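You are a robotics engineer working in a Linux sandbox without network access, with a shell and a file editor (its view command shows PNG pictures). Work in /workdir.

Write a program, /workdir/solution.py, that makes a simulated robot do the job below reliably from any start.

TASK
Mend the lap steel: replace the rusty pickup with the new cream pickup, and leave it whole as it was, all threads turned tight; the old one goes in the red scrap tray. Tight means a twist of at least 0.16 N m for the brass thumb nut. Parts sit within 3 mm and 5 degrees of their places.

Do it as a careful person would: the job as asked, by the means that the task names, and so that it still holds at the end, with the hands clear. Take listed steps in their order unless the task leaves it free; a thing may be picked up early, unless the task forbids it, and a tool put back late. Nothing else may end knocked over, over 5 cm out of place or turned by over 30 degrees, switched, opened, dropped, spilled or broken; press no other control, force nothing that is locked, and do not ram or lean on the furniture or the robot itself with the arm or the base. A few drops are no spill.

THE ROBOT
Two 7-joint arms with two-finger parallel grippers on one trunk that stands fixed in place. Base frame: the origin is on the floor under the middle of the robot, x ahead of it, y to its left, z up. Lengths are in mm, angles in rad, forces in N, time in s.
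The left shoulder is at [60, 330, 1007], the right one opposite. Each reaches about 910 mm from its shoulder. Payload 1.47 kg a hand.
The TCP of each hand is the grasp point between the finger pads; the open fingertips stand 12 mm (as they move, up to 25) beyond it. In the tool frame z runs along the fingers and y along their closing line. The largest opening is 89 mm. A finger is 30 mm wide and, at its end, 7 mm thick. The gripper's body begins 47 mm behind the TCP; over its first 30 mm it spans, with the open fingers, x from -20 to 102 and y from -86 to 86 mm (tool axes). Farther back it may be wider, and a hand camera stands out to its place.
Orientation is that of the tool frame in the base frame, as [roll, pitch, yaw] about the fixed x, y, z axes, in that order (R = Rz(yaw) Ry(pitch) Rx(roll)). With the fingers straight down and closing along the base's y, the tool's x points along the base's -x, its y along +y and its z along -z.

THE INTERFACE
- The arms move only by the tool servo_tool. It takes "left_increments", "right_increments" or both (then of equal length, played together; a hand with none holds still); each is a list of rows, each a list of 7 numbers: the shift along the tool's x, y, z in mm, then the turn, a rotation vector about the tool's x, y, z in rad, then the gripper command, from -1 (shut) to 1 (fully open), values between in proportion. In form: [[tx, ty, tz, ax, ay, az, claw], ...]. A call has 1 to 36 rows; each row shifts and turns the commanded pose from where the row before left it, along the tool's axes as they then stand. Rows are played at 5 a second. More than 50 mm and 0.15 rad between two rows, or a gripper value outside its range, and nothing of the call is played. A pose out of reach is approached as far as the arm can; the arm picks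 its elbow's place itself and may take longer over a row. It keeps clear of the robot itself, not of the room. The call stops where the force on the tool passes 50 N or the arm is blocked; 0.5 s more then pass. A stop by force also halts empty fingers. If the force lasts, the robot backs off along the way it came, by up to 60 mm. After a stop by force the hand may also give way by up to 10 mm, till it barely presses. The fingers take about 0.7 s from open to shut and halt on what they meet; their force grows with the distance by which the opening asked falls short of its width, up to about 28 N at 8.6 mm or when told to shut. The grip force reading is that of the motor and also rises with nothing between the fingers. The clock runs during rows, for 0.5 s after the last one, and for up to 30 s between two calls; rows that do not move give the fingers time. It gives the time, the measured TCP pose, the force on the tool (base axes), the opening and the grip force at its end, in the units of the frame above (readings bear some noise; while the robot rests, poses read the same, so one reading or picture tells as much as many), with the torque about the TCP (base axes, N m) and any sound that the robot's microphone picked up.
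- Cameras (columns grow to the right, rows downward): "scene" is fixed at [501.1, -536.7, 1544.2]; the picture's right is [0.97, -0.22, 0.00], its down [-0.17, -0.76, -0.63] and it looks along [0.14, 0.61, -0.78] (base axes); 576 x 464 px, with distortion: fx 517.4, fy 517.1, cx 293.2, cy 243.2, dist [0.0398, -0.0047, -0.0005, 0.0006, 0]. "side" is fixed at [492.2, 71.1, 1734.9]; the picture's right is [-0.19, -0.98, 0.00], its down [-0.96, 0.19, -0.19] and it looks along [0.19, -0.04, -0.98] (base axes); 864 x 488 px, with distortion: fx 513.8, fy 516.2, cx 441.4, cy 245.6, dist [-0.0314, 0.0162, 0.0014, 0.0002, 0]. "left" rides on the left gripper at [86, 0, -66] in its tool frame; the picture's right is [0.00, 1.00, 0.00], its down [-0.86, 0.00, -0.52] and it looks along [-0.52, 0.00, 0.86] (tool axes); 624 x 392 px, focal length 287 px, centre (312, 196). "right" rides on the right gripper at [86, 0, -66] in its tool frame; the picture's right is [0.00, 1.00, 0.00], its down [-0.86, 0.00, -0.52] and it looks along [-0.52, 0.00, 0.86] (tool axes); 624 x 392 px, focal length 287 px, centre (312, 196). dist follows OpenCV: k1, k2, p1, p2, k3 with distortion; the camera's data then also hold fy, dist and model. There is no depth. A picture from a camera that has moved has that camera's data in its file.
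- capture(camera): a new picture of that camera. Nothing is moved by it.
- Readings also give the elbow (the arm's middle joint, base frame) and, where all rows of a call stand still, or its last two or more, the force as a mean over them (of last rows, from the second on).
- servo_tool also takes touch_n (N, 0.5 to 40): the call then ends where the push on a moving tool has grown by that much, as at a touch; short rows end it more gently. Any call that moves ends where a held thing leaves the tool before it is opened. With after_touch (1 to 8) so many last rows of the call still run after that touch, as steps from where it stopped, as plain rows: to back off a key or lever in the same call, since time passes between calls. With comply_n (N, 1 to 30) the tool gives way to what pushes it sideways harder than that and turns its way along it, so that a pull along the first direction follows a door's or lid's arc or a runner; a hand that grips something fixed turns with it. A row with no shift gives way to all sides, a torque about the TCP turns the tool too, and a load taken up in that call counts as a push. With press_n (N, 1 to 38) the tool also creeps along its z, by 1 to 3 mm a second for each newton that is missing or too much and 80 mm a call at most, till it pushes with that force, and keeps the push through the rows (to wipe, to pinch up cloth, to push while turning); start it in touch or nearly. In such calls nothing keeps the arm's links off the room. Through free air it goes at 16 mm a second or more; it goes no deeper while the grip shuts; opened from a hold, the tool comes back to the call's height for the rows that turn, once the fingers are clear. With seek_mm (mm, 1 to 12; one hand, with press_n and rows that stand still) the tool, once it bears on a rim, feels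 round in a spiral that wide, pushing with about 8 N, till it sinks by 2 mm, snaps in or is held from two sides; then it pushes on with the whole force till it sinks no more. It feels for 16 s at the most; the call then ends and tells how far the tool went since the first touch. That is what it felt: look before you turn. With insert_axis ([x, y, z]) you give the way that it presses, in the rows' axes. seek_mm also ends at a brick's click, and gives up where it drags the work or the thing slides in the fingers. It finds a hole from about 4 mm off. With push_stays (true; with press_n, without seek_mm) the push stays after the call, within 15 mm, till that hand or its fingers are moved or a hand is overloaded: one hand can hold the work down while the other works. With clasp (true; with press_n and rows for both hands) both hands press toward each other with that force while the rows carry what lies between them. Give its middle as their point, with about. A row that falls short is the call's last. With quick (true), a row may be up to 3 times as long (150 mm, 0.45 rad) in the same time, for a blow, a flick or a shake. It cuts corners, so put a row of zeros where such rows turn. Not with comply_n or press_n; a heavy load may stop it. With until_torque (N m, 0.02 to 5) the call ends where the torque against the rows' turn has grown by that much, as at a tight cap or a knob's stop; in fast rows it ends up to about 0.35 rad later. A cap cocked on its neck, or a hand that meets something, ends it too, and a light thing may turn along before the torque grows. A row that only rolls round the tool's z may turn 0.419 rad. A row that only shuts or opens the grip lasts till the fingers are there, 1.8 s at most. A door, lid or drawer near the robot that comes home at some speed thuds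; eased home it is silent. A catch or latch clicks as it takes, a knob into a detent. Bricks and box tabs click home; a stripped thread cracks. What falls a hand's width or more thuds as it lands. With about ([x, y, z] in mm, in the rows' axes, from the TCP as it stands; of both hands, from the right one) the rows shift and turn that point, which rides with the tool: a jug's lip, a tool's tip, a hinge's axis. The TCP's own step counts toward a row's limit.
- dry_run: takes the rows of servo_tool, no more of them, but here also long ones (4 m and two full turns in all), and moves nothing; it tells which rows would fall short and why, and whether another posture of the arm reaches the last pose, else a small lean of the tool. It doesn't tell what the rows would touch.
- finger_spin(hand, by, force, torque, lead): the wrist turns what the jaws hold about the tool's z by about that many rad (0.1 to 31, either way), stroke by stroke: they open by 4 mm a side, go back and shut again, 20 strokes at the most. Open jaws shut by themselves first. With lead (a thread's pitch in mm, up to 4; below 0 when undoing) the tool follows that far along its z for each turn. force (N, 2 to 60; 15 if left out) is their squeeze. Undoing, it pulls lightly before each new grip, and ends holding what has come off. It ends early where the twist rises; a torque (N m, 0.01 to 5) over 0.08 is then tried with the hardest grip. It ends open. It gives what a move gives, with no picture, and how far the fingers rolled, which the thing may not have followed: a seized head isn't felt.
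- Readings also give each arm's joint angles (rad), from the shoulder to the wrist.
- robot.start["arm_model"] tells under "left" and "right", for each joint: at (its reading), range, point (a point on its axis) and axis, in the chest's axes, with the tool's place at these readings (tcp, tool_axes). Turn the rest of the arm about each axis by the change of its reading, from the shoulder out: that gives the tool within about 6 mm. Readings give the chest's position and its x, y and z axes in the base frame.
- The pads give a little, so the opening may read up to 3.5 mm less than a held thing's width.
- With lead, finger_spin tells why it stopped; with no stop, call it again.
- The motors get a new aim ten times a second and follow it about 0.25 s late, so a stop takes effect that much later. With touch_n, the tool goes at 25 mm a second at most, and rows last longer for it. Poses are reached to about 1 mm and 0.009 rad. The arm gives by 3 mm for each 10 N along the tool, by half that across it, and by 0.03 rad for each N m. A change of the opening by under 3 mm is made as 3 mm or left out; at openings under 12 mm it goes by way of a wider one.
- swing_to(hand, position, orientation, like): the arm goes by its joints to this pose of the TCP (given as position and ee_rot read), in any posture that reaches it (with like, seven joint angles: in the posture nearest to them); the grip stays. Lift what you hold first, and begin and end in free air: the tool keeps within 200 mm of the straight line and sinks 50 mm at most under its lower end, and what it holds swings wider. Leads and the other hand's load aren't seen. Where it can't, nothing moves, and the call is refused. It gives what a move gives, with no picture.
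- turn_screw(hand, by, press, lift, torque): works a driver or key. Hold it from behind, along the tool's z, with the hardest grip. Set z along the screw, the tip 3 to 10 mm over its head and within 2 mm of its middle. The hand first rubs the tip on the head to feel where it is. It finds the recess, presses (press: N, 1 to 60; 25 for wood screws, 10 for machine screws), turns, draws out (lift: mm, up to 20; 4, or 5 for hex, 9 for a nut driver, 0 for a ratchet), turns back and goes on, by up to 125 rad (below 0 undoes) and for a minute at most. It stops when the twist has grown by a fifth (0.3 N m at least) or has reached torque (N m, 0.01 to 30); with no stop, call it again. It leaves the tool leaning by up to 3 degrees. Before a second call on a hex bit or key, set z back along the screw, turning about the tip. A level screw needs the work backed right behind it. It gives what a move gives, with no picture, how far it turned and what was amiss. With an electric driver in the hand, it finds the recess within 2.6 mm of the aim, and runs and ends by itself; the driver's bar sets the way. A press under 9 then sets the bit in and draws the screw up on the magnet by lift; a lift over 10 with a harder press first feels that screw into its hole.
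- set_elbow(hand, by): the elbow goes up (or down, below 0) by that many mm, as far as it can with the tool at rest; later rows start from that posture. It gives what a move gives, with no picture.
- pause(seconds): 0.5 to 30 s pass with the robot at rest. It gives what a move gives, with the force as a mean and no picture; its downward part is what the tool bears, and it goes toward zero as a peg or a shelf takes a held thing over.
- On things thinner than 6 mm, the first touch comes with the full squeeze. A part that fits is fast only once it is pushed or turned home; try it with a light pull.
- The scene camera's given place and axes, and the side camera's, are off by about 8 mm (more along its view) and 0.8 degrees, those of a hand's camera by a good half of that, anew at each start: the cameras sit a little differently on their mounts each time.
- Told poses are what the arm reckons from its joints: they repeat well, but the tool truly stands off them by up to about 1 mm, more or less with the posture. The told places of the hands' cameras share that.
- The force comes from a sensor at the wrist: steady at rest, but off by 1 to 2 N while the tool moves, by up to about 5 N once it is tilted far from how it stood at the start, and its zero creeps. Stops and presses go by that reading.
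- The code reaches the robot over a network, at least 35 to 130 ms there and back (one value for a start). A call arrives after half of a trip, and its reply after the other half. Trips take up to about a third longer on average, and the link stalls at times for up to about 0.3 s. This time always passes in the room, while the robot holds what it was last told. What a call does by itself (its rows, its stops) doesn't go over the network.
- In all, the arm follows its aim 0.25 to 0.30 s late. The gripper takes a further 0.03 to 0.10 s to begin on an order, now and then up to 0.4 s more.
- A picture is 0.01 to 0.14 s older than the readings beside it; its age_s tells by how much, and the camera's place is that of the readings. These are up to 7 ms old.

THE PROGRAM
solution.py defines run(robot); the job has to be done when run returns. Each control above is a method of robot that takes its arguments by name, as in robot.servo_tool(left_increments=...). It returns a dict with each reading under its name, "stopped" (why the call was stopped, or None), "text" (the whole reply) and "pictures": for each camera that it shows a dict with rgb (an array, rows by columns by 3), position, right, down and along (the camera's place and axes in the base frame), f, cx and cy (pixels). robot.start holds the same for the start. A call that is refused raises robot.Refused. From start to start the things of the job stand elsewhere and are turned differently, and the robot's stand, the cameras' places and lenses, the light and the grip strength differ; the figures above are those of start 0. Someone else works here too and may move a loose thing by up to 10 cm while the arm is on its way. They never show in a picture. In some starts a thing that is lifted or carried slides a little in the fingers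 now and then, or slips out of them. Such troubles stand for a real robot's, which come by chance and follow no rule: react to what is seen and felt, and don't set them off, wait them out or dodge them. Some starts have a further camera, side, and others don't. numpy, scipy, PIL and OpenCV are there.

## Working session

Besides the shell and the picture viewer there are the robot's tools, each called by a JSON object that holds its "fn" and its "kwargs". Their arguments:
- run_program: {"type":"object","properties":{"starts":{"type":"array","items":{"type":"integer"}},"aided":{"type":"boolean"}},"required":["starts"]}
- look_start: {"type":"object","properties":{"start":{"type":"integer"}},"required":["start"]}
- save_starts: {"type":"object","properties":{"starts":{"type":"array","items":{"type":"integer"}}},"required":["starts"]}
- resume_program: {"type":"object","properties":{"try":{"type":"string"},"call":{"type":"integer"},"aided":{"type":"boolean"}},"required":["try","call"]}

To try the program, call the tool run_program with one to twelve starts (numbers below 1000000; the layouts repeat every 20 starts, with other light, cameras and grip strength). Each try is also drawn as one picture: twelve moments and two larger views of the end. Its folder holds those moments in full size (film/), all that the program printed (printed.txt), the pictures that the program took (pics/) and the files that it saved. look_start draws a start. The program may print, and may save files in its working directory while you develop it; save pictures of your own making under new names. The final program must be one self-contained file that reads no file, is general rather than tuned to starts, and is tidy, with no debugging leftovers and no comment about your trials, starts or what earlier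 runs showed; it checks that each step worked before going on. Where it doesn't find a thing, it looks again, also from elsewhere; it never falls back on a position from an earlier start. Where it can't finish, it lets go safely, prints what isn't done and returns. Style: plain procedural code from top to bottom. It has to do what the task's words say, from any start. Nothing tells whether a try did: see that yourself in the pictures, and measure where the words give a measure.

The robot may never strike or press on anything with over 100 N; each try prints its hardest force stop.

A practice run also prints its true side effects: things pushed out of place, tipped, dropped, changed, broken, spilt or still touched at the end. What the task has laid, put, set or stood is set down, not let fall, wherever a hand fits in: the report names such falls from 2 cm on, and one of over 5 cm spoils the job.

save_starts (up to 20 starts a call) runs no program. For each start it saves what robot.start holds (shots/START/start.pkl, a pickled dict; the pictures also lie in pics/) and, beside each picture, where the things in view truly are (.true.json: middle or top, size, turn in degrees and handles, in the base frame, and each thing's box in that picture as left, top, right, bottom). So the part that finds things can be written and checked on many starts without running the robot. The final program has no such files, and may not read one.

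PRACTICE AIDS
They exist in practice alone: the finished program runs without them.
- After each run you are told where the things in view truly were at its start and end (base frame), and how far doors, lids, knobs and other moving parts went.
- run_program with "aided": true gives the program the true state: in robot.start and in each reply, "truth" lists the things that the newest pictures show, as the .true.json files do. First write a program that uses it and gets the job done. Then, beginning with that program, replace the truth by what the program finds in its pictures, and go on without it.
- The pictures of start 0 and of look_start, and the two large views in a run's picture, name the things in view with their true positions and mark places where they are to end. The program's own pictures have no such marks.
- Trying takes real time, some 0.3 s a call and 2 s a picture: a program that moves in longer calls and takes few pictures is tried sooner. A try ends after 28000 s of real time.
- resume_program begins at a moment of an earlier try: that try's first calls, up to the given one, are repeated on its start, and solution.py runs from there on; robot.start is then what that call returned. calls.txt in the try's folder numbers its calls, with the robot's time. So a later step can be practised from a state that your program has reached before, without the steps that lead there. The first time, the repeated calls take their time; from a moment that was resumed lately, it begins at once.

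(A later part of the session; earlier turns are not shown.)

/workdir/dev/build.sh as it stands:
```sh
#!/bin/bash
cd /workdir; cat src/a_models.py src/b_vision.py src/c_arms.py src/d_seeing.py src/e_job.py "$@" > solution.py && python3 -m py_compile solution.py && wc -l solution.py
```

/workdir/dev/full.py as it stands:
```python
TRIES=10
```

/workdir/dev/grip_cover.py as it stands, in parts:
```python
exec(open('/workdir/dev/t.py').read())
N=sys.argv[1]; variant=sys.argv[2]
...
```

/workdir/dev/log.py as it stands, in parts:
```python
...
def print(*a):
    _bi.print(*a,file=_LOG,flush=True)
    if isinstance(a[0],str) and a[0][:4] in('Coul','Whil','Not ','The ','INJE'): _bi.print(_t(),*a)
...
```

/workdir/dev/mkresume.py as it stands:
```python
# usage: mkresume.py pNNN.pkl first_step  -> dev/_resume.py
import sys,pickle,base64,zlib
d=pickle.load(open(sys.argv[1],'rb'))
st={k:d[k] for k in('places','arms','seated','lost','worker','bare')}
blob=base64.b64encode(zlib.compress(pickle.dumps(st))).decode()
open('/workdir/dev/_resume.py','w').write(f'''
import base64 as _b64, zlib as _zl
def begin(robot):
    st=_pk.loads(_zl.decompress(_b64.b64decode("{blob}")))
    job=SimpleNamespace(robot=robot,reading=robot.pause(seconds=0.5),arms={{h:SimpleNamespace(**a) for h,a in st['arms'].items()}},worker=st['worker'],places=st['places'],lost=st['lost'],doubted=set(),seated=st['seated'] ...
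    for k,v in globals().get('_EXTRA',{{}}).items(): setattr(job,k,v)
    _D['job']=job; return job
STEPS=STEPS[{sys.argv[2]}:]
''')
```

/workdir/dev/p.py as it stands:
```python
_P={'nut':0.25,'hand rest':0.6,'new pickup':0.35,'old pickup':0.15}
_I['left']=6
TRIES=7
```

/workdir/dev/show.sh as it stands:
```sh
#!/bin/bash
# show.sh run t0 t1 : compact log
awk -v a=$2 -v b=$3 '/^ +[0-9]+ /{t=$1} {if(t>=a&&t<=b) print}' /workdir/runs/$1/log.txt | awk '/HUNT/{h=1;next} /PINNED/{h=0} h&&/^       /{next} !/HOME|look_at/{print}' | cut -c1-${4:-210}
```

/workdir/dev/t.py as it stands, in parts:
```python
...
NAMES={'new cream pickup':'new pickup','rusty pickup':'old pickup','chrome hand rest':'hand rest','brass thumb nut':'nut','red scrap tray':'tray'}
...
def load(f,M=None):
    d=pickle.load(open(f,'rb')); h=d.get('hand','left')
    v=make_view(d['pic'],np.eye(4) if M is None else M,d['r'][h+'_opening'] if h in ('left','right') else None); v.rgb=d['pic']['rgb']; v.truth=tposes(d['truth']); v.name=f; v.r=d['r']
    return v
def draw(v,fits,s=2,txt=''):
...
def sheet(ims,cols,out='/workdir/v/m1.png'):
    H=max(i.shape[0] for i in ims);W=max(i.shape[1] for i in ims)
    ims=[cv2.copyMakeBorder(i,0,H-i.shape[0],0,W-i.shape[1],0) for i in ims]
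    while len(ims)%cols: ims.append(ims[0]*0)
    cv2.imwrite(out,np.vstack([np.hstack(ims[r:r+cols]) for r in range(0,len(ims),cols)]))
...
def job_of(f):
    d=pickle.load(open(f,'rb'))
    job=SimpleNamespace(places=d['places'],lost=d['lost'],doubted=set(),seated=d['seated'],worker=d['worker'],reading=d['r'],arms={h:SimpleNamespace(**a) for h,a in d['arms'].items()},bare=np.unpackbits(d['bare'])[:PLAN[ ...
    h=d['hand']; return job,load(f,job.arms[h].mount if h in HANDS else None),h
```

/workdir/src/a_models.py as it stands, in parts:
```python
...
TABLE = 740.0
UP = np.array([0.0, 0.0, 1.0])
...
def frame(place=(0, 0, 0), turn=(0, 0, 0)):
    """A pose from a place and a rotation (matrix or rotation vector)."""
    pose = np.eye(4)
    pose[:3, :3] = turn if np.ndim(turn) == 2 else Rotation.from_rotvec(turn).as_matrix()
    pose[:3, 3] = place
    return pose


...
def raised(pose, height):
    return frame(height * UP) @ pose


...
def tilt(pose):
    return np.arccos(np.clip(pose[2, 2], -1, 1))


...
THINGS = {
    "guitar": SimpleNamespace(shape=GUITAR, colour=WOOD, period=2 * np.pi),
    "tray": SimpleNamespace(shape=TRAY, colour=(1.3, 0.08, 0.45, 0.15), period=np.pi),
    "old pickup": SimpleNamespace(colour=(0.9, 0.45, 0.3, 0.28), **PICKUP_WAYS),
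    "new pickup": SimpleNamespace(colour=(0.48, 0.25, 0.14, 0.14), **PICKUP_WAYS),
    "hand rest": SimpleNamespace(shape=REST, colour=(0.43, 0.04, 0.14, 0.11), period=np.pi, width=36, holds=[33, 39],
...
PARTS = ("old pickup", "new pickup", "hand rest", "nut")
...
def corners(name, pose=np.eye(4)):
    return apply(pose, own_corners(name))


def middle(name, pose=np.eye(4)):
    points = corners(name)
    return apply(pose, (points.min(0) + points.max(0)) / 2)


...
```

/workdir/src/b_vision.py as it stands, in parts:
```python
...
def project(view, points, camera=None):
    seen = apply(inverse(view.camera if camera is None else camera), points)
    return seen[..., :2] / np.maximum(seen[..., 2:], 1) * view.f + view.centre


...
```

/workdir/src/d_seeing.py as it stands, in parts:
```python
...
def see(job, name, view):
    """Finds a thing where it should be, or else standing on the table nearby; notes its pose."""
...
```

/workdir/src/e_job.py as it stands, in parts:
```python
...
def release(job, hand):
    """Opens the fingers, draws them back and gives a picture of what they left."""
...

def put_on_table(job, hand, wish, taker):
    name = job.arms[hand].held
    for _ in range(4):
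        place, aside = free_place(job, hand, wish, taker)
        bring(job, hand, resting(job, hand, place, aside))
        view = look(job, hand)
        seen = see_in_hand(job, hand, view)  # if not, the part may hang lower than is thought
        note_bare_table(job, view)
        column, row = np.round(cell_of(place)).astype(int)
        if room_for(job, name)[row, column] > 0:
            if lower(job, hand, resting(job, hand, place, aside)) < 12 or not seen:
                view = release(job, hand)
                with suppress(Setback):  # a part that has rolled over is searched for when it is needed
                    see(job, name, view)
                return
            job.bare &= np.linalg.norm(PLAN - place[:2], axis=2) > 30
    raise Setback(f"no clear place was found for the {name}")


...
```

```bash
cd /workdir; dev/show.sh 050_start247 355 415 220; echo; grep -n -E "LOOK (19|20|21|22)" runs/049_start247/log.txt; awk '$2>305 && $2<335' runs/049_start247/calls.txt; grep -n "19, 2" src/a_models.py
```

```text
  356 set_jaws left [569.3 278.2 798.2] F [-0.2  0.   0.4] M [0.02, -0.02, 0.01] op 40.7 0.1 
  358 LOOK 16 left release
       fit nut [569.  278.4 737.9   0.    0.1  -5.8] moved 0.4 sup 0.93 merit 49 marks -1.00 col 0.82 | true [571.0, 278.0, 740.0] -39.0 0
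  358 STEP take the hand rest off
  358 SQUARE left hand rest [  0.    0.   33.7 180.   -2.9   0. ]
  358 SQUARE right hand rest None
  362 LOOK 17 left approach
       fit guitar [733.1 201.4 781.5  -0.   -0.    0.2] moved 2.2 sup 0.99 merit 680 marks 0.99 col 0.74 
  366 set_jaws left [732.4 201.9 814.8] F [ 0.2 -0.3  0.1] M [0.02, -0.07, 0.0] op 35.9 27.8 
INJECT slide hand rest d 5.3 th -0.15 unseen
  372 lift left [731.2 201.8 825.2] F [-0.6 -0.1  1.4] M [0.01, 0.18, 0.0] op 35.7 27.6 stopped in row 4 (left hand): the force 
  373 relift left [732.3 201.  826.3] F [-0.8  0.   0.2] M [0.01, 0.07, 0.0] op 35.7 27.7 stopped in row 2 (left hand): the force 
  374 LOOK 18 left lift
  376 carry left [731.4 201.3 830.9] F [ 0.  -0.1 -0.8] M [0.03, 0.01, 0.01] op 35.7 27.7 stopped in row 3 (left hand): the force 
  376 LOOK 19 left carry
       NO  hand rest [733.3 201.7 796.9  -0.   -1.7   0.6] moved 2.3 sup 0.45 merit -19 marks 0.20 col -1.00 | true [735.0, 200.0, 785.0] -89.0 6
       fit hand rest [736.4 201.7 793.5   0.   -6.9   0.7] moved 6.7 sup 0.89 merit 176 marks 0.50 col 0.96 | true [735.0, 200.0, 785.0] -89.0 6
  376 INHAND carry hand rest True change [ 5.3  0.3 -4.1 -0.2 -7.   0. ] err [-0.1  1.7 -0.1] tilt 7 6
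  381 carry left [732.  121.4 837.4] F [ 0.   0.2 -0.3] M [-0.02, 0.01, 0.0] op 35.7 27.5 
  381 LOOK 20 left put_into
       fit hand rest [732.4 121.6 799.3   0.3  -0.4   0.8] moved 0.1 sup 0.91 merit 169 marks 0.50 col 0.95 | true [733.0, 121.0, 799.0] -89.0 0
       fit hand rest [732.4 121.7 799.4   0.3  -0.3   0.7] moved 0.2 sup 0.80 merit 141 marks 0.50 col 0.95 | true [733.0, 121.0, 799.0] -89.0 0
  381 INHAND put_into hand rest True change [ 0.  -0.   0.   0.1 -0.1  0. ] err [-0.7  0.6  0.8] tilt 0 0
       fit guitar [736.7 201.  781.7  -0.    0.1  -0.2] moved 3.6 sup 0.98 merit 470 marks 0.98 col 0.82 
  386 lower left [733.1 118.3 820.1] F [ 0.6 -0.4  0.7] M [0.02, -0.07, -0.03] op 35.7 28.3 stopped in row 14 (left hand): the force
  386 LOWER hand rest gap 0.2 aside [-2.4  1.6]
  388 set_jaws left [732.  118.8 819.5] F [0.3 0.1 0.2] M [0.0, 0.04, 0.01] op 52.7 0.1 
Could not yet take the hand rest off: the left arm did not get there (it fell short).
  393 SQUARE left hand rest [  0.    0.   33.7 180.   -2.9   0. ]
  393 SQUARE right hand rest None
  398 LOOK 21 left approach
       fit hand rest [733.4 118.5 782.1  -0.1  -0.4  -0.4] moved 0.7 sup 0.97 merit 219 marks 0.75 col 0.90 | true [734.0, 118.0, 782.0] -91.0 0
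  403 set_jaws left [732.7 118.9 815.1] F [0.  0.1 0. ] M [0.0, -0.01, 0.01] op 35.7 28.0 
INJECT slide hand rest d 9.1 th 0.00 unseen
  408 lift left [732.7 118.7 829. ] F [ 0.1  0.1 -0.8] M [-0.01, 0.01, 0.0] op 35.9 27.5 
  408 LOOK 22 left lift
  409 carry left [736.7 117.3 825. ] F [-0.3  0.4  0.6] M [0.0, -0.06, 0.02] op 35.9 28.0 
  409 LOOK 23 left put_into
       fit hand rest [737.5 117.3 783.4   0.1   0.1  -0.1] moved 8.1 sup 0.90 merit 158 marks 0.67 col 0.89 | true [738.0, 116.0, 782.0] -90.0 1
       fit hand rest [737.5 117.3 783.4   0.1   0.1  -0.1] moved 8.1 sup 0.90 merit 159 marks 0.67 col 0.89 | true [738.0, 116.0, 782.0] -90.0 1
  409 INHAND put_into hand rest True change [ 0.9  0.4 -8.  -0.1 -0.   0.2] err [-0.5  1.2  0.9] tilt 0 1
       fit guitar [737.3 201.1 781.8  -0.1   0.1  -0.1] moved 0.6 sup 0.97 merit 483 marks 0.99 col 0.79 
  412 lower left [736.8 115.8 824.5] F [ 0.5 -0.1  0.7] M [-0.03, -0.09, -0.01] op 35.9 27.4 stopped in row 5 (left hand): the force 
  412 LOWER hand rest gap 0.9 aside [ 0.8 -0.8]
  414 set_jaws left [735.8 116.4 824.5] F [ 0.2  0.1 -0.2] M [0.0, 0.02, 0.0] op 52.7 0.1 
  415 LOOK 24 left release
       fit hand rest [737.9 116.2 782.1   0.   -0.3  -0.1] moved 0.7 sup 0.88 merit 177 marks 0.94 col 0.91 | true [738.0, 115.0, 782.0] -90.0 0
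  415 STEP put the old pickup in the tray
  415 SQUARE right old pickup None
  415 SQUARE left old pickup None
  415 ANYGRIP old pickup [737.3 201.1 771.8  -0.1   0.1  -0.1] left [737.3 201.1 808.4 179.9   0.   -0.1] 24 0.2s

73:  321 LOOK 19 left look_at
74:  324 LOOK 20 left look_at
75:  328 LOOK 21 left look_at
98:  342 LOOK 22 left look_at
69 305.5 s servo_tool
70 310.2 s servo_tool
71 312.1 s servo_tool
72 313.9 s servo_tool
73 315.9 s swing_to
74 318.0 s servo_tool
75 321.2 s servo_tool
76 321.2 s capture
77 324.4 s servo_tool
78 324.5 s capture
79 328.4 s servo_tool
80 328.5 s capture
169:                              for width, z in ((24, 31), (19, 2)) for a in np.arange(16) * np.pi / 16]),
```

```bash
cd /workdir; python3 dev/mkresume.py runs/049_start247/p021.pkl 1; dev/build.sh dev/log.py dev/full.py dev/_resume.py
```

```text
1565 solution.py
```

{"fn": "resume_program", "kwargs": {"try": "049_start247", "call": 80, "aided": true}}

```text
start 247: the program ran to its end; ended at 1039 s after 308 calls; force stops 0; side effects: none; picture: runs/051_start247/film.png
truly, at the start (base frame, mm): new cream pickup middle [550.0, -34.0, 751.0], turned 178.0 degrees; chrome hand rest middle [735.0, 200.0, 794.0], turned -90.0 degrees; brass thumb nut middle [671.0, 200.0, 803.0], turned -90.0 degrees; rusty pickup middle [735.0, 200.0, 783.0], turned -90.0 degrees; scrap top [595.0, -200.0, 744.0], turned -90.0 degrees; red scrap tray middle [595.0, -200.0, 755.0], turned -90.0 degrees
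truly, at the end (base frame, mm): new cream pickup middle [735.0, 200.0, 783.0], turned -90.0 degrees; chrome hand rest middle [735.0, 199.0, 794.0], turned -90.0 degrees; brass thumb nut middle [671.0, 200.0, 803.0], turned 63.0 degrees; rusty pickup middle [596.0, -198.0, 755.0], turned 0.0 degrees; scrap top [595.0, -200.0, 744.0], turned -90.0 degrees; red scrap tray middle [595.0, -200.0, 755.0], turned -90.0 degrees
  359 Could not yet take the nut off: the fingers missed the nut.
  395 Could not yet take the nut off: the fingers missed the nut.
  572 Could not yet fit the new pickup: the new pickup slipped from the fingers.
  723 Could not yet screw the nut tight: the nut is not on its stud.
 1034 The lap steel is mended.
```

```bash
cd /workdir; dev/show.sh 051_start247 325 460 230; echo ......; dev/show.sh 051_start247 555 600 200;  echo ......; dev/show.sh 051_start247 660 830 230
```

```text
  330 STEP take the nut off
  341 PINNED nut (array([629.1, 218.8, 750.8]), np.float64(84.0)) ([629.0, 218.0, 751.0], 84)
  341 ANYGRIP nut [619.6 234.7 748.9  84.3   0.   30.8] left [606.1 235.4 775.4 157.6   0.  123.2] 19 0.9s
  354 LOOK 4 left approach
       fit nut [620.  234.8 748.7  84.3   0.   30.6] moved 0.5 sup 0.78 merit 41 marks -1.00 col 0.56 | true [629.0, 218.0, 732.0] -159.0 84
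  359 set_jaws left [606.5 236.  776.1] F [-0.1  0.8  2.6] Mz 0.03 op 12.4 27.8 j7 2.7  
Could not yet take the nut off: the fingers missed the nut.
  361 set_jaws left [606.7 235.4 775.1] F [-0.1 -0.3 -0.2] Mz 0.02 op 40.3 0.0 j7 2.7  
  381 PINNED nut (array([627.6, 217.6, 752.8]), np.float64(80.0)) ([628.0, 217.0, 751.0], 84)
  381 ANYGRIP nut [ 619.3  233.8  749.4  -76.    42.  -143.4] left [ 605.1  239.5  774.8 -159.7   -8.1  -62. ] 19 0.9s
  391 LOOK 8 left approach
       fit nut [ 619.2  233.7  749.3  -76.    42.  -145.2] moved 0.1 sup 0.79 merit 51 marks -1.00 col 0.73 | true [628.0, 217.0, 732.0] -163.0 84
  395 set_jaws left [605.8 239.5 776.7] F [-0.9 -0.4  3.5] Mz 0.01 op 0.0 23.0 j7 -0.3  
Could not yet take the nut off: the fingers missed the nut.
  397 set_jaws left [605.4 239.9 774.5] F [ 0.  -0.3 -0.3] Mz 0.02 op 41.2 0.1 j7 -0.3  
  414 PINNED nut (array([630.6, 217.3, 751.8]), np.float64(84.0)) ([631.0, 216.0, 751.0], 84)
  414 ANYGRIP nut [625.4 235.  749.8  83.9  -0.   16.2] left [616.8 215.9 774.9 173.8  -8.5  17.2] 37 0.6s
  426 LOOK 12 left approach
       fit nut [625.3 235.  750.   83.9  -0.   16. ] moved 0.2 sup 0.74 merit 34 marks -1.00 col 0.58 | true [631.0, 216.0, 735.0] -166.0 84
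       NO  nut [638. 213. 740.   0.   0.   0.] moved 0.0 sup 0.00 merit 0 marks -1.00 col -1.00 | true [631.0, 216.0, 735.0] -166.0 84
  432 set_jaws left [616.5 216.  775.1] F [ 0.1 -0.1 -0.2] Mz 0.01 op 37.6 27.7 j7 0.5  
  433 LOOK 13 left lift
       fit nut [625.  234.8 763.6  83.7  -0.   16. ] moved 0.6 sup 0.81 merit 39 marks -1.00 col 0.68 | true [631.0, 216.0, 749.0] -165.0 84
       fit nut [624.9 234.8 763.5  83.7   1.7  15.8] moved 0.8 sup 0.84 merit 44 marks -1.00 col 0.68 | true [631.0, 216.0, 749.0] -165.0 84
  439 carry left [569.8 288.8 818.4] F [ 0.3  0.  -0.5] Mz 0.0 op 37.6 27.7 j7 -1.4  
  439 LOOK 14 left put_on_table
       fit nut [587.1 276.8 792.8  90.3   8.4 -95.7] moved 0.2 sup 0.86 merit 57 marks -1.00 col 0.70 | true [569.0, 277.0, 777.0] 84.0 90
       fit nut [587.  276.5 793.1  90.5   4.3 -95.8] moved 0.6 sup 0.84 merit 54 marks -1.00 col 0.69 | true [569.0, 277.0, 777.0] 84.0 90
  444 lower left [569.9 289.1 778.2] F [0.2 0.  0. ] Mz 0.0 op 37.6 28.0 j7 -1.4 stopped in row 10 (left hand): the force on the tool changed 
  444 LOWER nut gap 0.4 aside [0.3 0.1]
  446 set_jaws left [569.9 289.2 778.2] F [ 0.3  0.  -0.2] Mz 0.01 op 53.5 0.0 j7 -1.4  
  448 LOOK 15 left release
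       fit nut [589.8 277.4 752.7  90.3   8.8 -98.3] moved 2.1 sup 0.67 merit 30 marks -1.00 col 0.76 | true [571.0, 279.0, 735.0] 82.0 84
       NO  nut [577.  286.8 740.8   0.   -0.    1.1] moved 17.7 sup 0.15 merit -48 marks -1.00 col -1.00 | true [571.0, 279.0, 735.0] 82.0 84
  448 STEP take the hand rest off
  448 SQUARE left hand rest [  0.    0.   33.7 180.   -2.9   0. ]
  448 SQUARE right hand rest None
  453 LOOK 16 left approach
       fit guitar [734.6 201.  782.5   0.   -0.1  -0. ] moved 0.4 sup 0.98 merit 676 marks 0.99 col 0.72 
  458 set_jaws left [734.5 200.4 816. ] F [-0.7  0.4  3.6] Mz -0.06 op 35.7 27.6 j7 0.3  
  459 LOOK 17 left lift
       fit hand rest [734.3 200.5 796.3   0.1  -0.3   0.1] moved 0.3 sup 0.91 merit 174 marks 0.79 col 0.92 | true [735.0, 199.0, 796.0] -90.0 0
       fit hand rest [734.3 200.6 796.3   0.1  -0.3   0.1] moved 0.3 sup 0.91 merit 171 marks 0.79 col 0.92 | true [735.0, 199.0, 796.0] -90.0 0
......
  557 LOOK 29 left approach
       fit new pickup [549.9 -33.  739.9  -0.    0.  -92. ] moved 3.2 sup 1.00 merit 171 marks 1.00 col 0.97 | true [550.0, -34.0, 740.0] 178.0 0
  562 set_jaws left [549.4 -34.6 775.7] F [ 0.3 -0.1 -0.4] Mz 0.01 op 23.9 27.5 j7 -0.8  
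  564 LOOK 30 left lift
       fit new pickup [548.8 -33.3 755.   -0.1  -0.2 -92. ] moved 1.6 sup 1.00 merit 135 marks 1.00 col 0.96 | true [549.0, -34.0, 754.0] 178.0 0
       fit new pickup [548.8 -32.8 754.6  -0.2  -0.  -92. ] moved 1.6 sup 1.00 merit 134 marks 1.00 col 0.96 | true [549.0, -34.0, 754.0] 178.0 0
  572 carry left [591.8 124.7 814.7] F [ 0.   0.  -0.5] Mz 0.0 op 0.0 14.6 j7 0.0 stopped in row 19 (left hand): the held thing left the tool; the commanded pose is now the measured one 
Could not yet fit the new pickup: the new pickup slipped from the fingers.
  574 set_jaws left [591.8 124.5 815.1] F [ 0.   0.  -0.4] Mz 0.0 op 41.2 0.1 j7 0.0  
  590 PINNED new pickup (array([588.2, 115. , 751.8]), np.float64(0.0)) ([588.0, 114.0, 751.0], 0)
  590 SQUARE left new pickup [  0.    0.   36.5 180.    0.    0. ]
  590 SQUARE right new pickup None
  599 LOOK 34 left approach
       fit new pickup [587.6 115.3 739.9   0.1  -0.  -26.3] moved 0.9 sup 0.99 merit 168 marks 0.98 col 0.95 | true [588.0, 114.0, 740.0] -116.0 0
......
  660 LOOK 42 right approach
       fit nut [590.9 276.4 752.6  90.3   8.8 -97.8] moved 1.5 sup 0.62 merit 15 marks -1.00 col 0.68 | true [571.0, 279.0, 735.0] 82.0 84
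       NO  nut [553.4 287.4 739.5  -0.    0.    1. ] moved 15.4 sup 0.21 merit -51 marks -1.00 col -1.00 | true [571.0, 279.0, 735.0] 82.0 84
  665 set_jaws right [549.6 278.4 771.9] F [0.2 0.5 0.4] Mz -0.06 op 23.9 27.6 j7 -1.6  
  666 LOOK 43 right lift
       fit nut [592.4 276.3 765.8  89.    8.7 -97.8] moved 0.9 sup 0.65 merit 12 marks -1.00 col 0.84 | true [571.0, 279.0, 749.0] 82.0 84
       fit nut [600.6 276.1 760.8  86.9   8.7 -97.6] moved 10.3 sup 0.90 merit 33 marks -1.00 col 0.92 | true [571.0, 279.0, 749.0] 82.0 84
  675 carry right [544.6 106.9 832.2] F [ 0.6  0.4 -0.8] Mz -0.11 op 23.9 27.7 j7 2.1  
  675 LOOK 44 right put_on_table
       NO  nut [560.6  88.7 780.9  -0.4   0.4  40.3] moved 0.8 sup 0.85 merit 28 marks -1.00 col 0.07 | true [557.0, 92.0, 790.0] -141.0 4
       NO  nut [563.2  85.6 779.4  -6.4   0.5  40.3] moved 5.1 sup 0.93 merit 37 marks -1.00 col 0.03 | true [557.0, 92.0, 790.0] -141.0 4
  682 LOWER nut gap -6.6 aside [ 0.4 -0.8]
  683 set_jaws right [545.4 107.  785. ] F [0.7 0.4 0. ] Mz -0.11 op 40.7 0.1 j7 2.1  
  685 LOOK 45 right release
       fit nut [562.4  89.1 734.   -0.3   0.1  40.2] moved 2.0 sup 0.95 merit 52 marks -1.00 col 0.83 | true [559.0, 92.0, 740.0] -142.0 0
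  685 SQUARE left nut [  0.    0.   49.5 180.    0.    0. ]
  685 SQUARE right nut None
  696 LOOK 46 left approach
       fit nut [554.6  94.4 735.   -0.2  -0.2 -25.5] moved 9.4 sup 0.94 merit 56 marks -1.00 col 0.86 | true [559.0, 92.0, 740.0] -142.0 0
  700 set_jaws left [555.   94.8 783.9] F [ 0.6 -0.3  0.3] Mz 0.01 op 23.5 28.0 j7 0.1  
  702 LOOK 47 left lift
       fit nut [555.1  93.6 751.6  -0.5   0.2 -25.4] moved 2.9 sup 0.93 merit 49 marks -1.00 col 0.88 | true [558.0, 92.0, 754.0] -142.0 0
       fit nut [556.4  93.  753.3  -0.4   0.7 -25.4] moved 5.1 sup 0.92 merit 45 marks -1.00 col 0.86 | true [558.0, 92.0, 754.0] -142.0 0
  711 carry left [670.  201.5 847.4] F [ 0.5 -0.1 -0.8] Mz 0.0 op 23.5 27.6 j7 0.1  
  711 LOOK 48 left put_into
       fit nut [671.2 201.1 801.8  -0.2   0.4 -12.1] moved 1.3 sup 0.91 merit 45 marks -1.00 col 0.83 | true [674.0, 200.0, 803.0] -129.0 0
       fit nut [672.4 200.8 803.3  -0.1   1.2 -12.1] moved 3.2 sup 0.96 merit 50 marks -1.00 col 0.82 | true [674.0, 200.0, 803.0] -129.0 0
       fit guitar [734.6 200.9 782.6   0.   -0.1  -0.1] moved 0.2 sup 0.97 merit 491 marks 0.90 col 0.71 
  714 lower left [668.8 201.4 835.3] F [ 0.6 -0.2  0.3] Mz 0.01 op 23.5 28.1 j7 0.1 stopped in row 11 (left hand): the force on the tool changed 
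  714 LOWER nut gap -0.9 aside [0.4 0.3]
  723 SPIN {'by': 3, 'lead': 1, 'torque': 0.24} [ 669.   202.1  835.  -179.8    0.6  176. ] 3.002 op 35.3 None
  723 LOOK 49 left centre_on_nut
       fit guitar [735.1 201.  782.    0.3  -0.1  -0. ] moved 0.8 sup 0.91 merit 432 marks 0.96 col 0.91 
       NO  nut [671.1 200.9 779.4   0.3  -0.2  -0. ] moved 6.1 sup 0.11 merit -66 marks -1.00 col -1.00 | true [533.0, 210.0, 740.0] 163.0 180
Could not yet screw the nut tight: the nut is not on its stud.
  739 PINNED nut (array([531.8, 210.4, 760. ]), np.float64(180.0)) ([533.0, 210.0, 759.0], 180)
  739 SQUARE left nut None
  739 SQUARE right nut None
  739 ANYGRIP nut [531.9 210.3 778.6 179.6   0.2 -67.1] right [ 529.7  210.8  791.8 -180.     8.6  169.1] 19 0.9s
  756 LOOK 53 right approach
       fit nut [534.8 209.2 778.3 179.7   0.2 -67.2] moved 3.1 sup 0.89 merit 57 marks -1.00 col 0.75 | true [533.0, 210.0, 740.0] 163.0 180
  761 set_jaws right [532.9 209.1 791.7] F [0.4 0.9 0.7] Mz -0.03 op 17.6 27.8 j7 -1.8  
  762 LOOK 54 right lift
       fit nut [536.  209.4 790.5 179.7   0.1 -66.7] moved 2.5 sup 0.98 merit 61 marks -1.00 col 0.77 | true [533.0, 210.0, 755.0] 163.0 180
       fit nut [536.5 209.3 790.2 179.3   0.3 -66.7] moved 2.9 sup 1.00 merit 63 marks -1.00 col 0.77 | true [533.0, 210.0, 755.0] 163.0 180
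  772 carry right [539.1  97.5 809.9] F [ 0.7  0.8 -0.4] Mz -0.14 op 17.6 27.8 j7 2.1  
  772 LOOK 55 right put_on_table
       fit nut [549.7  86.5 803.  108.3  32.3  49.2] moved 0.7 sup 0.95 merit 57 marks -1.00 col 0.83 | true [559.0, 74.0, 783.0] -75.0 106
       fit nut [549.8  86.4 802.6 107.8  32.3  49. ] moved 1.1 sup 0.94 merit 55 marks -1.00 col 0.83 | true [559.0, 74.0, 783.0] -75.0 106
  778 lower right [539.2  97.6 764.3] F [0.8 1.  1.4] Mz -0.16 op 17.6 27.7 j7 2.1 stopped in row 13 (right hand): the force on the tool change 
  778 LOWER nut gap -4.3 aside [0.  0.2]
  780 set_jaws right [539.2  97.7 764.3] F [0.6 0.7 0.3] Mz -0.14 op 35.7 0.2 j7 2.1  
  782 LOOK 56 right release
       NO  nut [543.6  94.3 756.9 108.1  32.4  49. ] moved 9.7 sup 0.48 merit -3 marks -1.00 col -1.00 | true [553.0, 81.0, 735.0] -171.0 84
       NO  nut [549.7  83.1 738.8  -0.    0.   -1.3] moved 9.0 sup 0.27 merit -33 marks -1.00 col -1.00 | true [553.0, 81.0, 735.0] -171.0 84
  801 PINNED nut (array([552.2,  82.4, 751.6]), np.float64(84.0)) ([553.0, 81.0, 751.0], 84)
  801 SQUARE left nut None
  801 SQUARE right nut None
  801 ANYGRIP nut [540.7  96.9 749.7  84.1   0.   38.4] left [563.1  68.6 769.9 180.   17.2 -51.6] 24 0.3s
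  810 LOOK 60 left approach
       fit nut [540.4  97.3 749.8  84.1   0.   38.3] moved 0.6 sup 0.90 merit 51 marks -1.00 col 0.76 | true [553.0, 81.0, 735.0] -171.0 84
  815 set_jaws left [562.7  68.5 770. ] F [0.2 0.3 0.2] Mz 0.01 op 23.5 27.9 j7 -0.2  
  817 LOOK 61 left lift
       fit nut [539.5  97.2 763.7  82.6   0.1  38.3] moved 1.1 sup 0.67 merit 13 marks -1.00 col 0.75 | true [552.0, 81.0, 749.0] -172.0 84
       fit nut [538.4  98.3 762.   81.3   0.1  38.4] moved 3.3 sup 0.75 merit 20 marks -1.00 col 0.78 | true [552.0, 81.0, 749.0] -172.0 84
  822 carry left [568.  114.4 823.7] F [ 0.6 -1.1 -0.2] Mz -0.12 op 23.5 28.2 j7 -2.0  
  822 LOOK 62 left put_on_table
       fit nut [560.5  98.8 783.    0.6   0.2 -24.6] moved 0.6 sup 1.00 merit 38 marks -1.00 col 0.84 | true [561.0, 99.0, 785.0] 76.0 2
       fit nut [560.3  98.5 779.5   3.4   0.1 -24.6] moved 3.1 sup 0.83 merit 28 marks -1.00 col 0.85 | true [561.0, 99.0, 785.0] 76.0 2
  829 lower left [567.  114.1 778.2] F [ 0.3 -1.1  0.6] Mz -0.09 op 23.5 27.8 j7 -2.0 stopped in row 13 (left hand): the force on the tool changed 
  829 LOWER nut gap -2.6 aside [ 0.2 -0.4]
```

```bash
cd /workdir; cat > /tmp/x.py <<'EOF'
exec(open('/workdir/dev/t.py').read())
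N='nut'
ims=[]
for i in (4,42,43,44,45,48):
    job,v,h=job_of(f'runs/051_start247/p{i:03}.pkl')
    nxt=job_of(f'runs/051_start247/p{i+1:03}.pkl')[0]
    fits=[(N,SimpleNamespace(pose=job.places[N]))]
    im=draw(v,fits,4)
    c=(project(v,middle(N,job.places[N]))*4).astype(int)
    x0=np.clip(c[0]-350,0,im.shape[1]-700); y0=np.clip(c[1]-300,0,im.shape[0]-600)
    im=im[y0:y0+600,x0:x0+700].copy(); cv2.putText(im,'p%d'%i,(5,24),0,0.9,(0,255,255),2); ims.append(im)
sheet(ims,3)
EOF
python3 /tmp/x.py
```

```text
(no output)
```

View /workdir/v/m1.png

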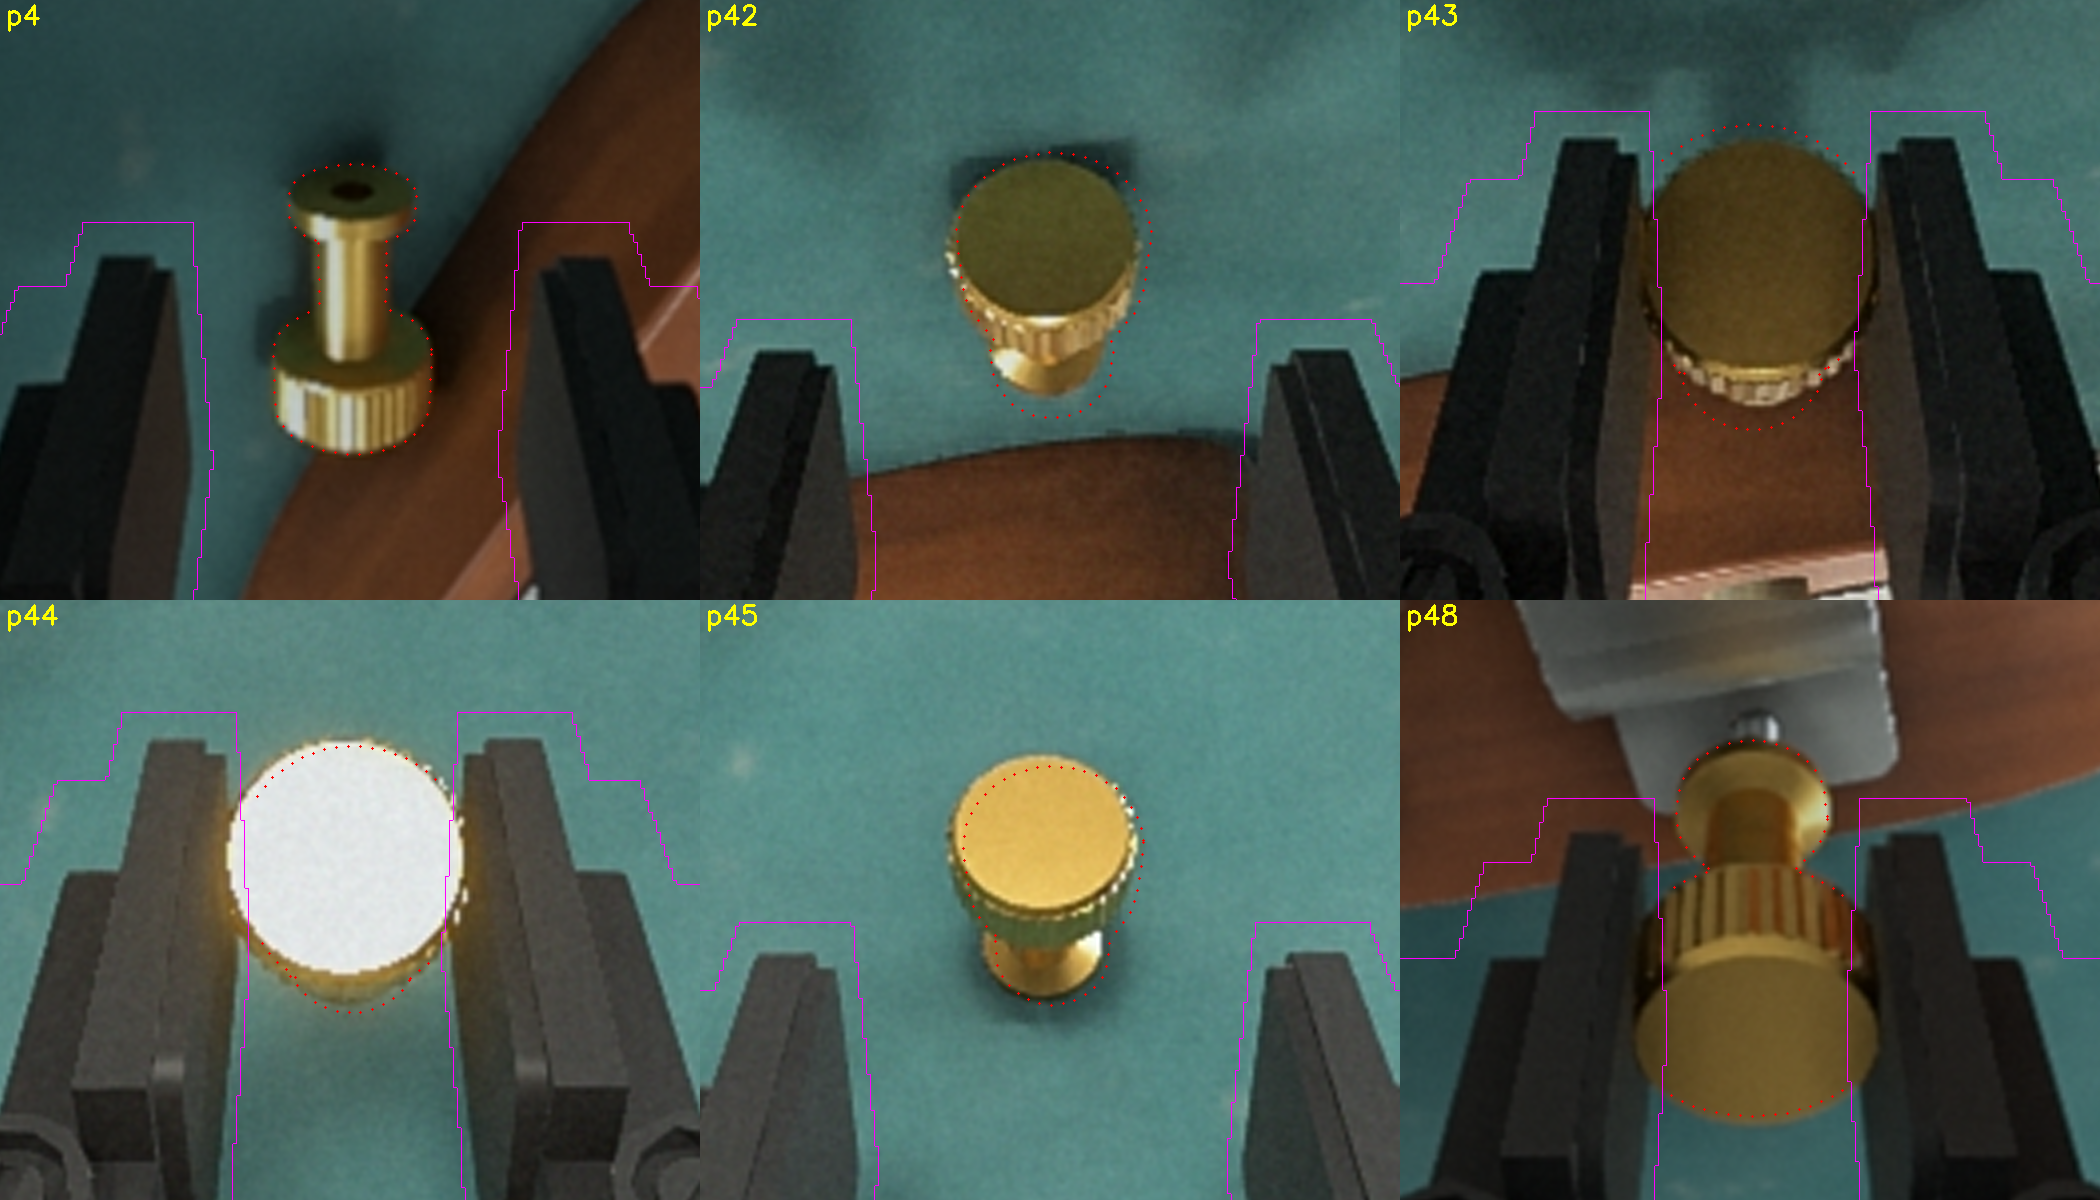

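```bash
cd /workdir; python3 - <<'EOF'
p='src/e_job.py'; s=open(p).read()
old='''def put_on_table(job, hand, wish, taker):
'''
new='''def settled(name, pose):
    """The pose into which a part sinks when it is let go on the table."""
    lie = min((0, THINGS[name].side, np.pi), key=lambda lie: abs(lie - tilt(pose)))
    axis = np.cross(UP, pose[:3, 2])
    pose = frame(pose[:3, 3], (lie - tilt(pose)) * axis / (np.linalg.norm(axis) + 1e-9)) @ frame(turn=pose[:3, :3])
    return raised(pose, TABLE - corners(name, pose)[:, 2].min())


def put_on_table(job, hand, wish, taker):
'''
assert s.count(old)==1; s=s.replace(old,new)
old='''                view = release(job, hand)
                with suppress(Setback):  # a part'''
new='''                job.places[name] = settled(name, job.places[name])
                view = release(job, hand)
                with suppress(Setback):  # a part'''
assert s.count(old)==1; s=s.replace(old,new)
open(p,'w').write(s)
EOF
cat > /tmp/x.py <<'EOF'
exec(open('/workdir/dev/t.py').read())
import glob,os
# every picture taken right after a part was let go on the table: fit with and without settling, against the truth
rows=[]
for run in sorted(glob.glob('runs/04[689]_*')+glob.glob('runs/05[01]_*')):
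    fs=sorted(glob.glob(run+'/p*.pkl')); prev=None
    for f in fs:
        d=pickle.load(open(f,'rb'))
        if d['by']=='release' and prev and prev['by']=='put_on_table':
            name=prev['arms'][prev['hand']]['held']
            t=[t for t in d['truth'] or [] if NAMES.get(t['name'])==name]
            if t:
                out=[]
                for k in (0,1):
                    job,v,h=job_of(f)
                    if k: job.places[name]=settled(name,job.places[name])
                    try: see(job,name,v); out.append(np.linalg.norm(middle(name,job.places[name])-t[0]['centre']))
                    except Setback: out.append(np.nan)
                rows.append((name,t[0]['tilt'],*out))
                if not (abs(out[0]-out[1])<1.0): print(f,name,t[0]['tilt'],np.round(out,1),flush=True)
        prev=d
for name in PARTS:
    a=np.array([r[2:] for r in rows if r[0]==name])
    if len(a): print(name,len(a),'mean',np.nanmean(a,0),'max',np.nanmax(a,0),'lost',np.isnan(a).sum(0))
EOF
timeout 550 python3 /tmp/x.py
```

```text
runs/046_start221/p060.pkl nut 0 [2.6 1.5]
runs/046_start222/p023.pkl nut 84 [nan nan]
runs/046_start222/p062.pkl nut 0 [3.1 2.1]
runs/046_start223/p024.pkl nut 0 [2.4 1.3]
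runs/046_start225/p015.pkl nut 0 [1.9 0.8]
runs/046_start227/p029.pkl nut 84 [nan nan]
runs/046_start227/p058.pkl nut 0 [3.6 1.2]
runs/048_start232/p065.pkl nut 0 [7.6 1.8]
runs/048_start234/p015.pkl nut 0 [2. 1.]
runs/048_start237/p015.pkl nut 0 [3.2 1.3]
runs/048_start239/p061.pkl nut 84 [1.9 0.6]
runs/049_start230/p021.pkl nut 0 [3.  1.6]
runs/049_start240/p022.pkl nut 0 [2.8 1.2]
runs/049_start243/p027.pkl nut 0 [2.2 1.2]
runs/049_start243/p061.pkl nut 84 [nan 1.1]
runs/050_start247/p016.pkl nut 0 [3.3 1.1]
runs/051_start247/p045.pkl nut 0 [7.8 1.6]
runs/051_start247/p056.pkl nut 84 [nan 1.3]
runs/051_start247/p063.pkl nut 0 [3.3 1. ]
old pickup 31 mean [1.55 1.23] max [3.46 2.64] lost [0 0]
new pickup 4 mean [1.07 1.06] max [1.28 1.26] lost [0 0]
hand rest 1 mean [1.49 1.23] max [1.49 1.23] lost [0 0]
nut 44 mean [2.17 1.23] max [7.8  2.07] lost [4 2]
```

```bash
cd /workdir; dev/build.sh dev/log.py dev/inject.py dev/p.py; sed -i "s/^_P=.*/_P={'nut':0.45,'hand rest':0.3,'new pickup':0.25,'old pickup':0.15}/; s/^_I\['left'\]=6/_I['left']=4/; s/^TRIES=7/TRIES=10/" dev/p.py; dev/build.sh dev/log.py dev/inject.py dev/p.py; tail -4 solution.py
```

```text
1589 solution.py
1589 solution.py
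TRIES=7
_P={'nut':0.45,'hand rest':0.3,'new pickup':0.25,'old pickup':0.15}
_I['left']=4
TRIES=10
```

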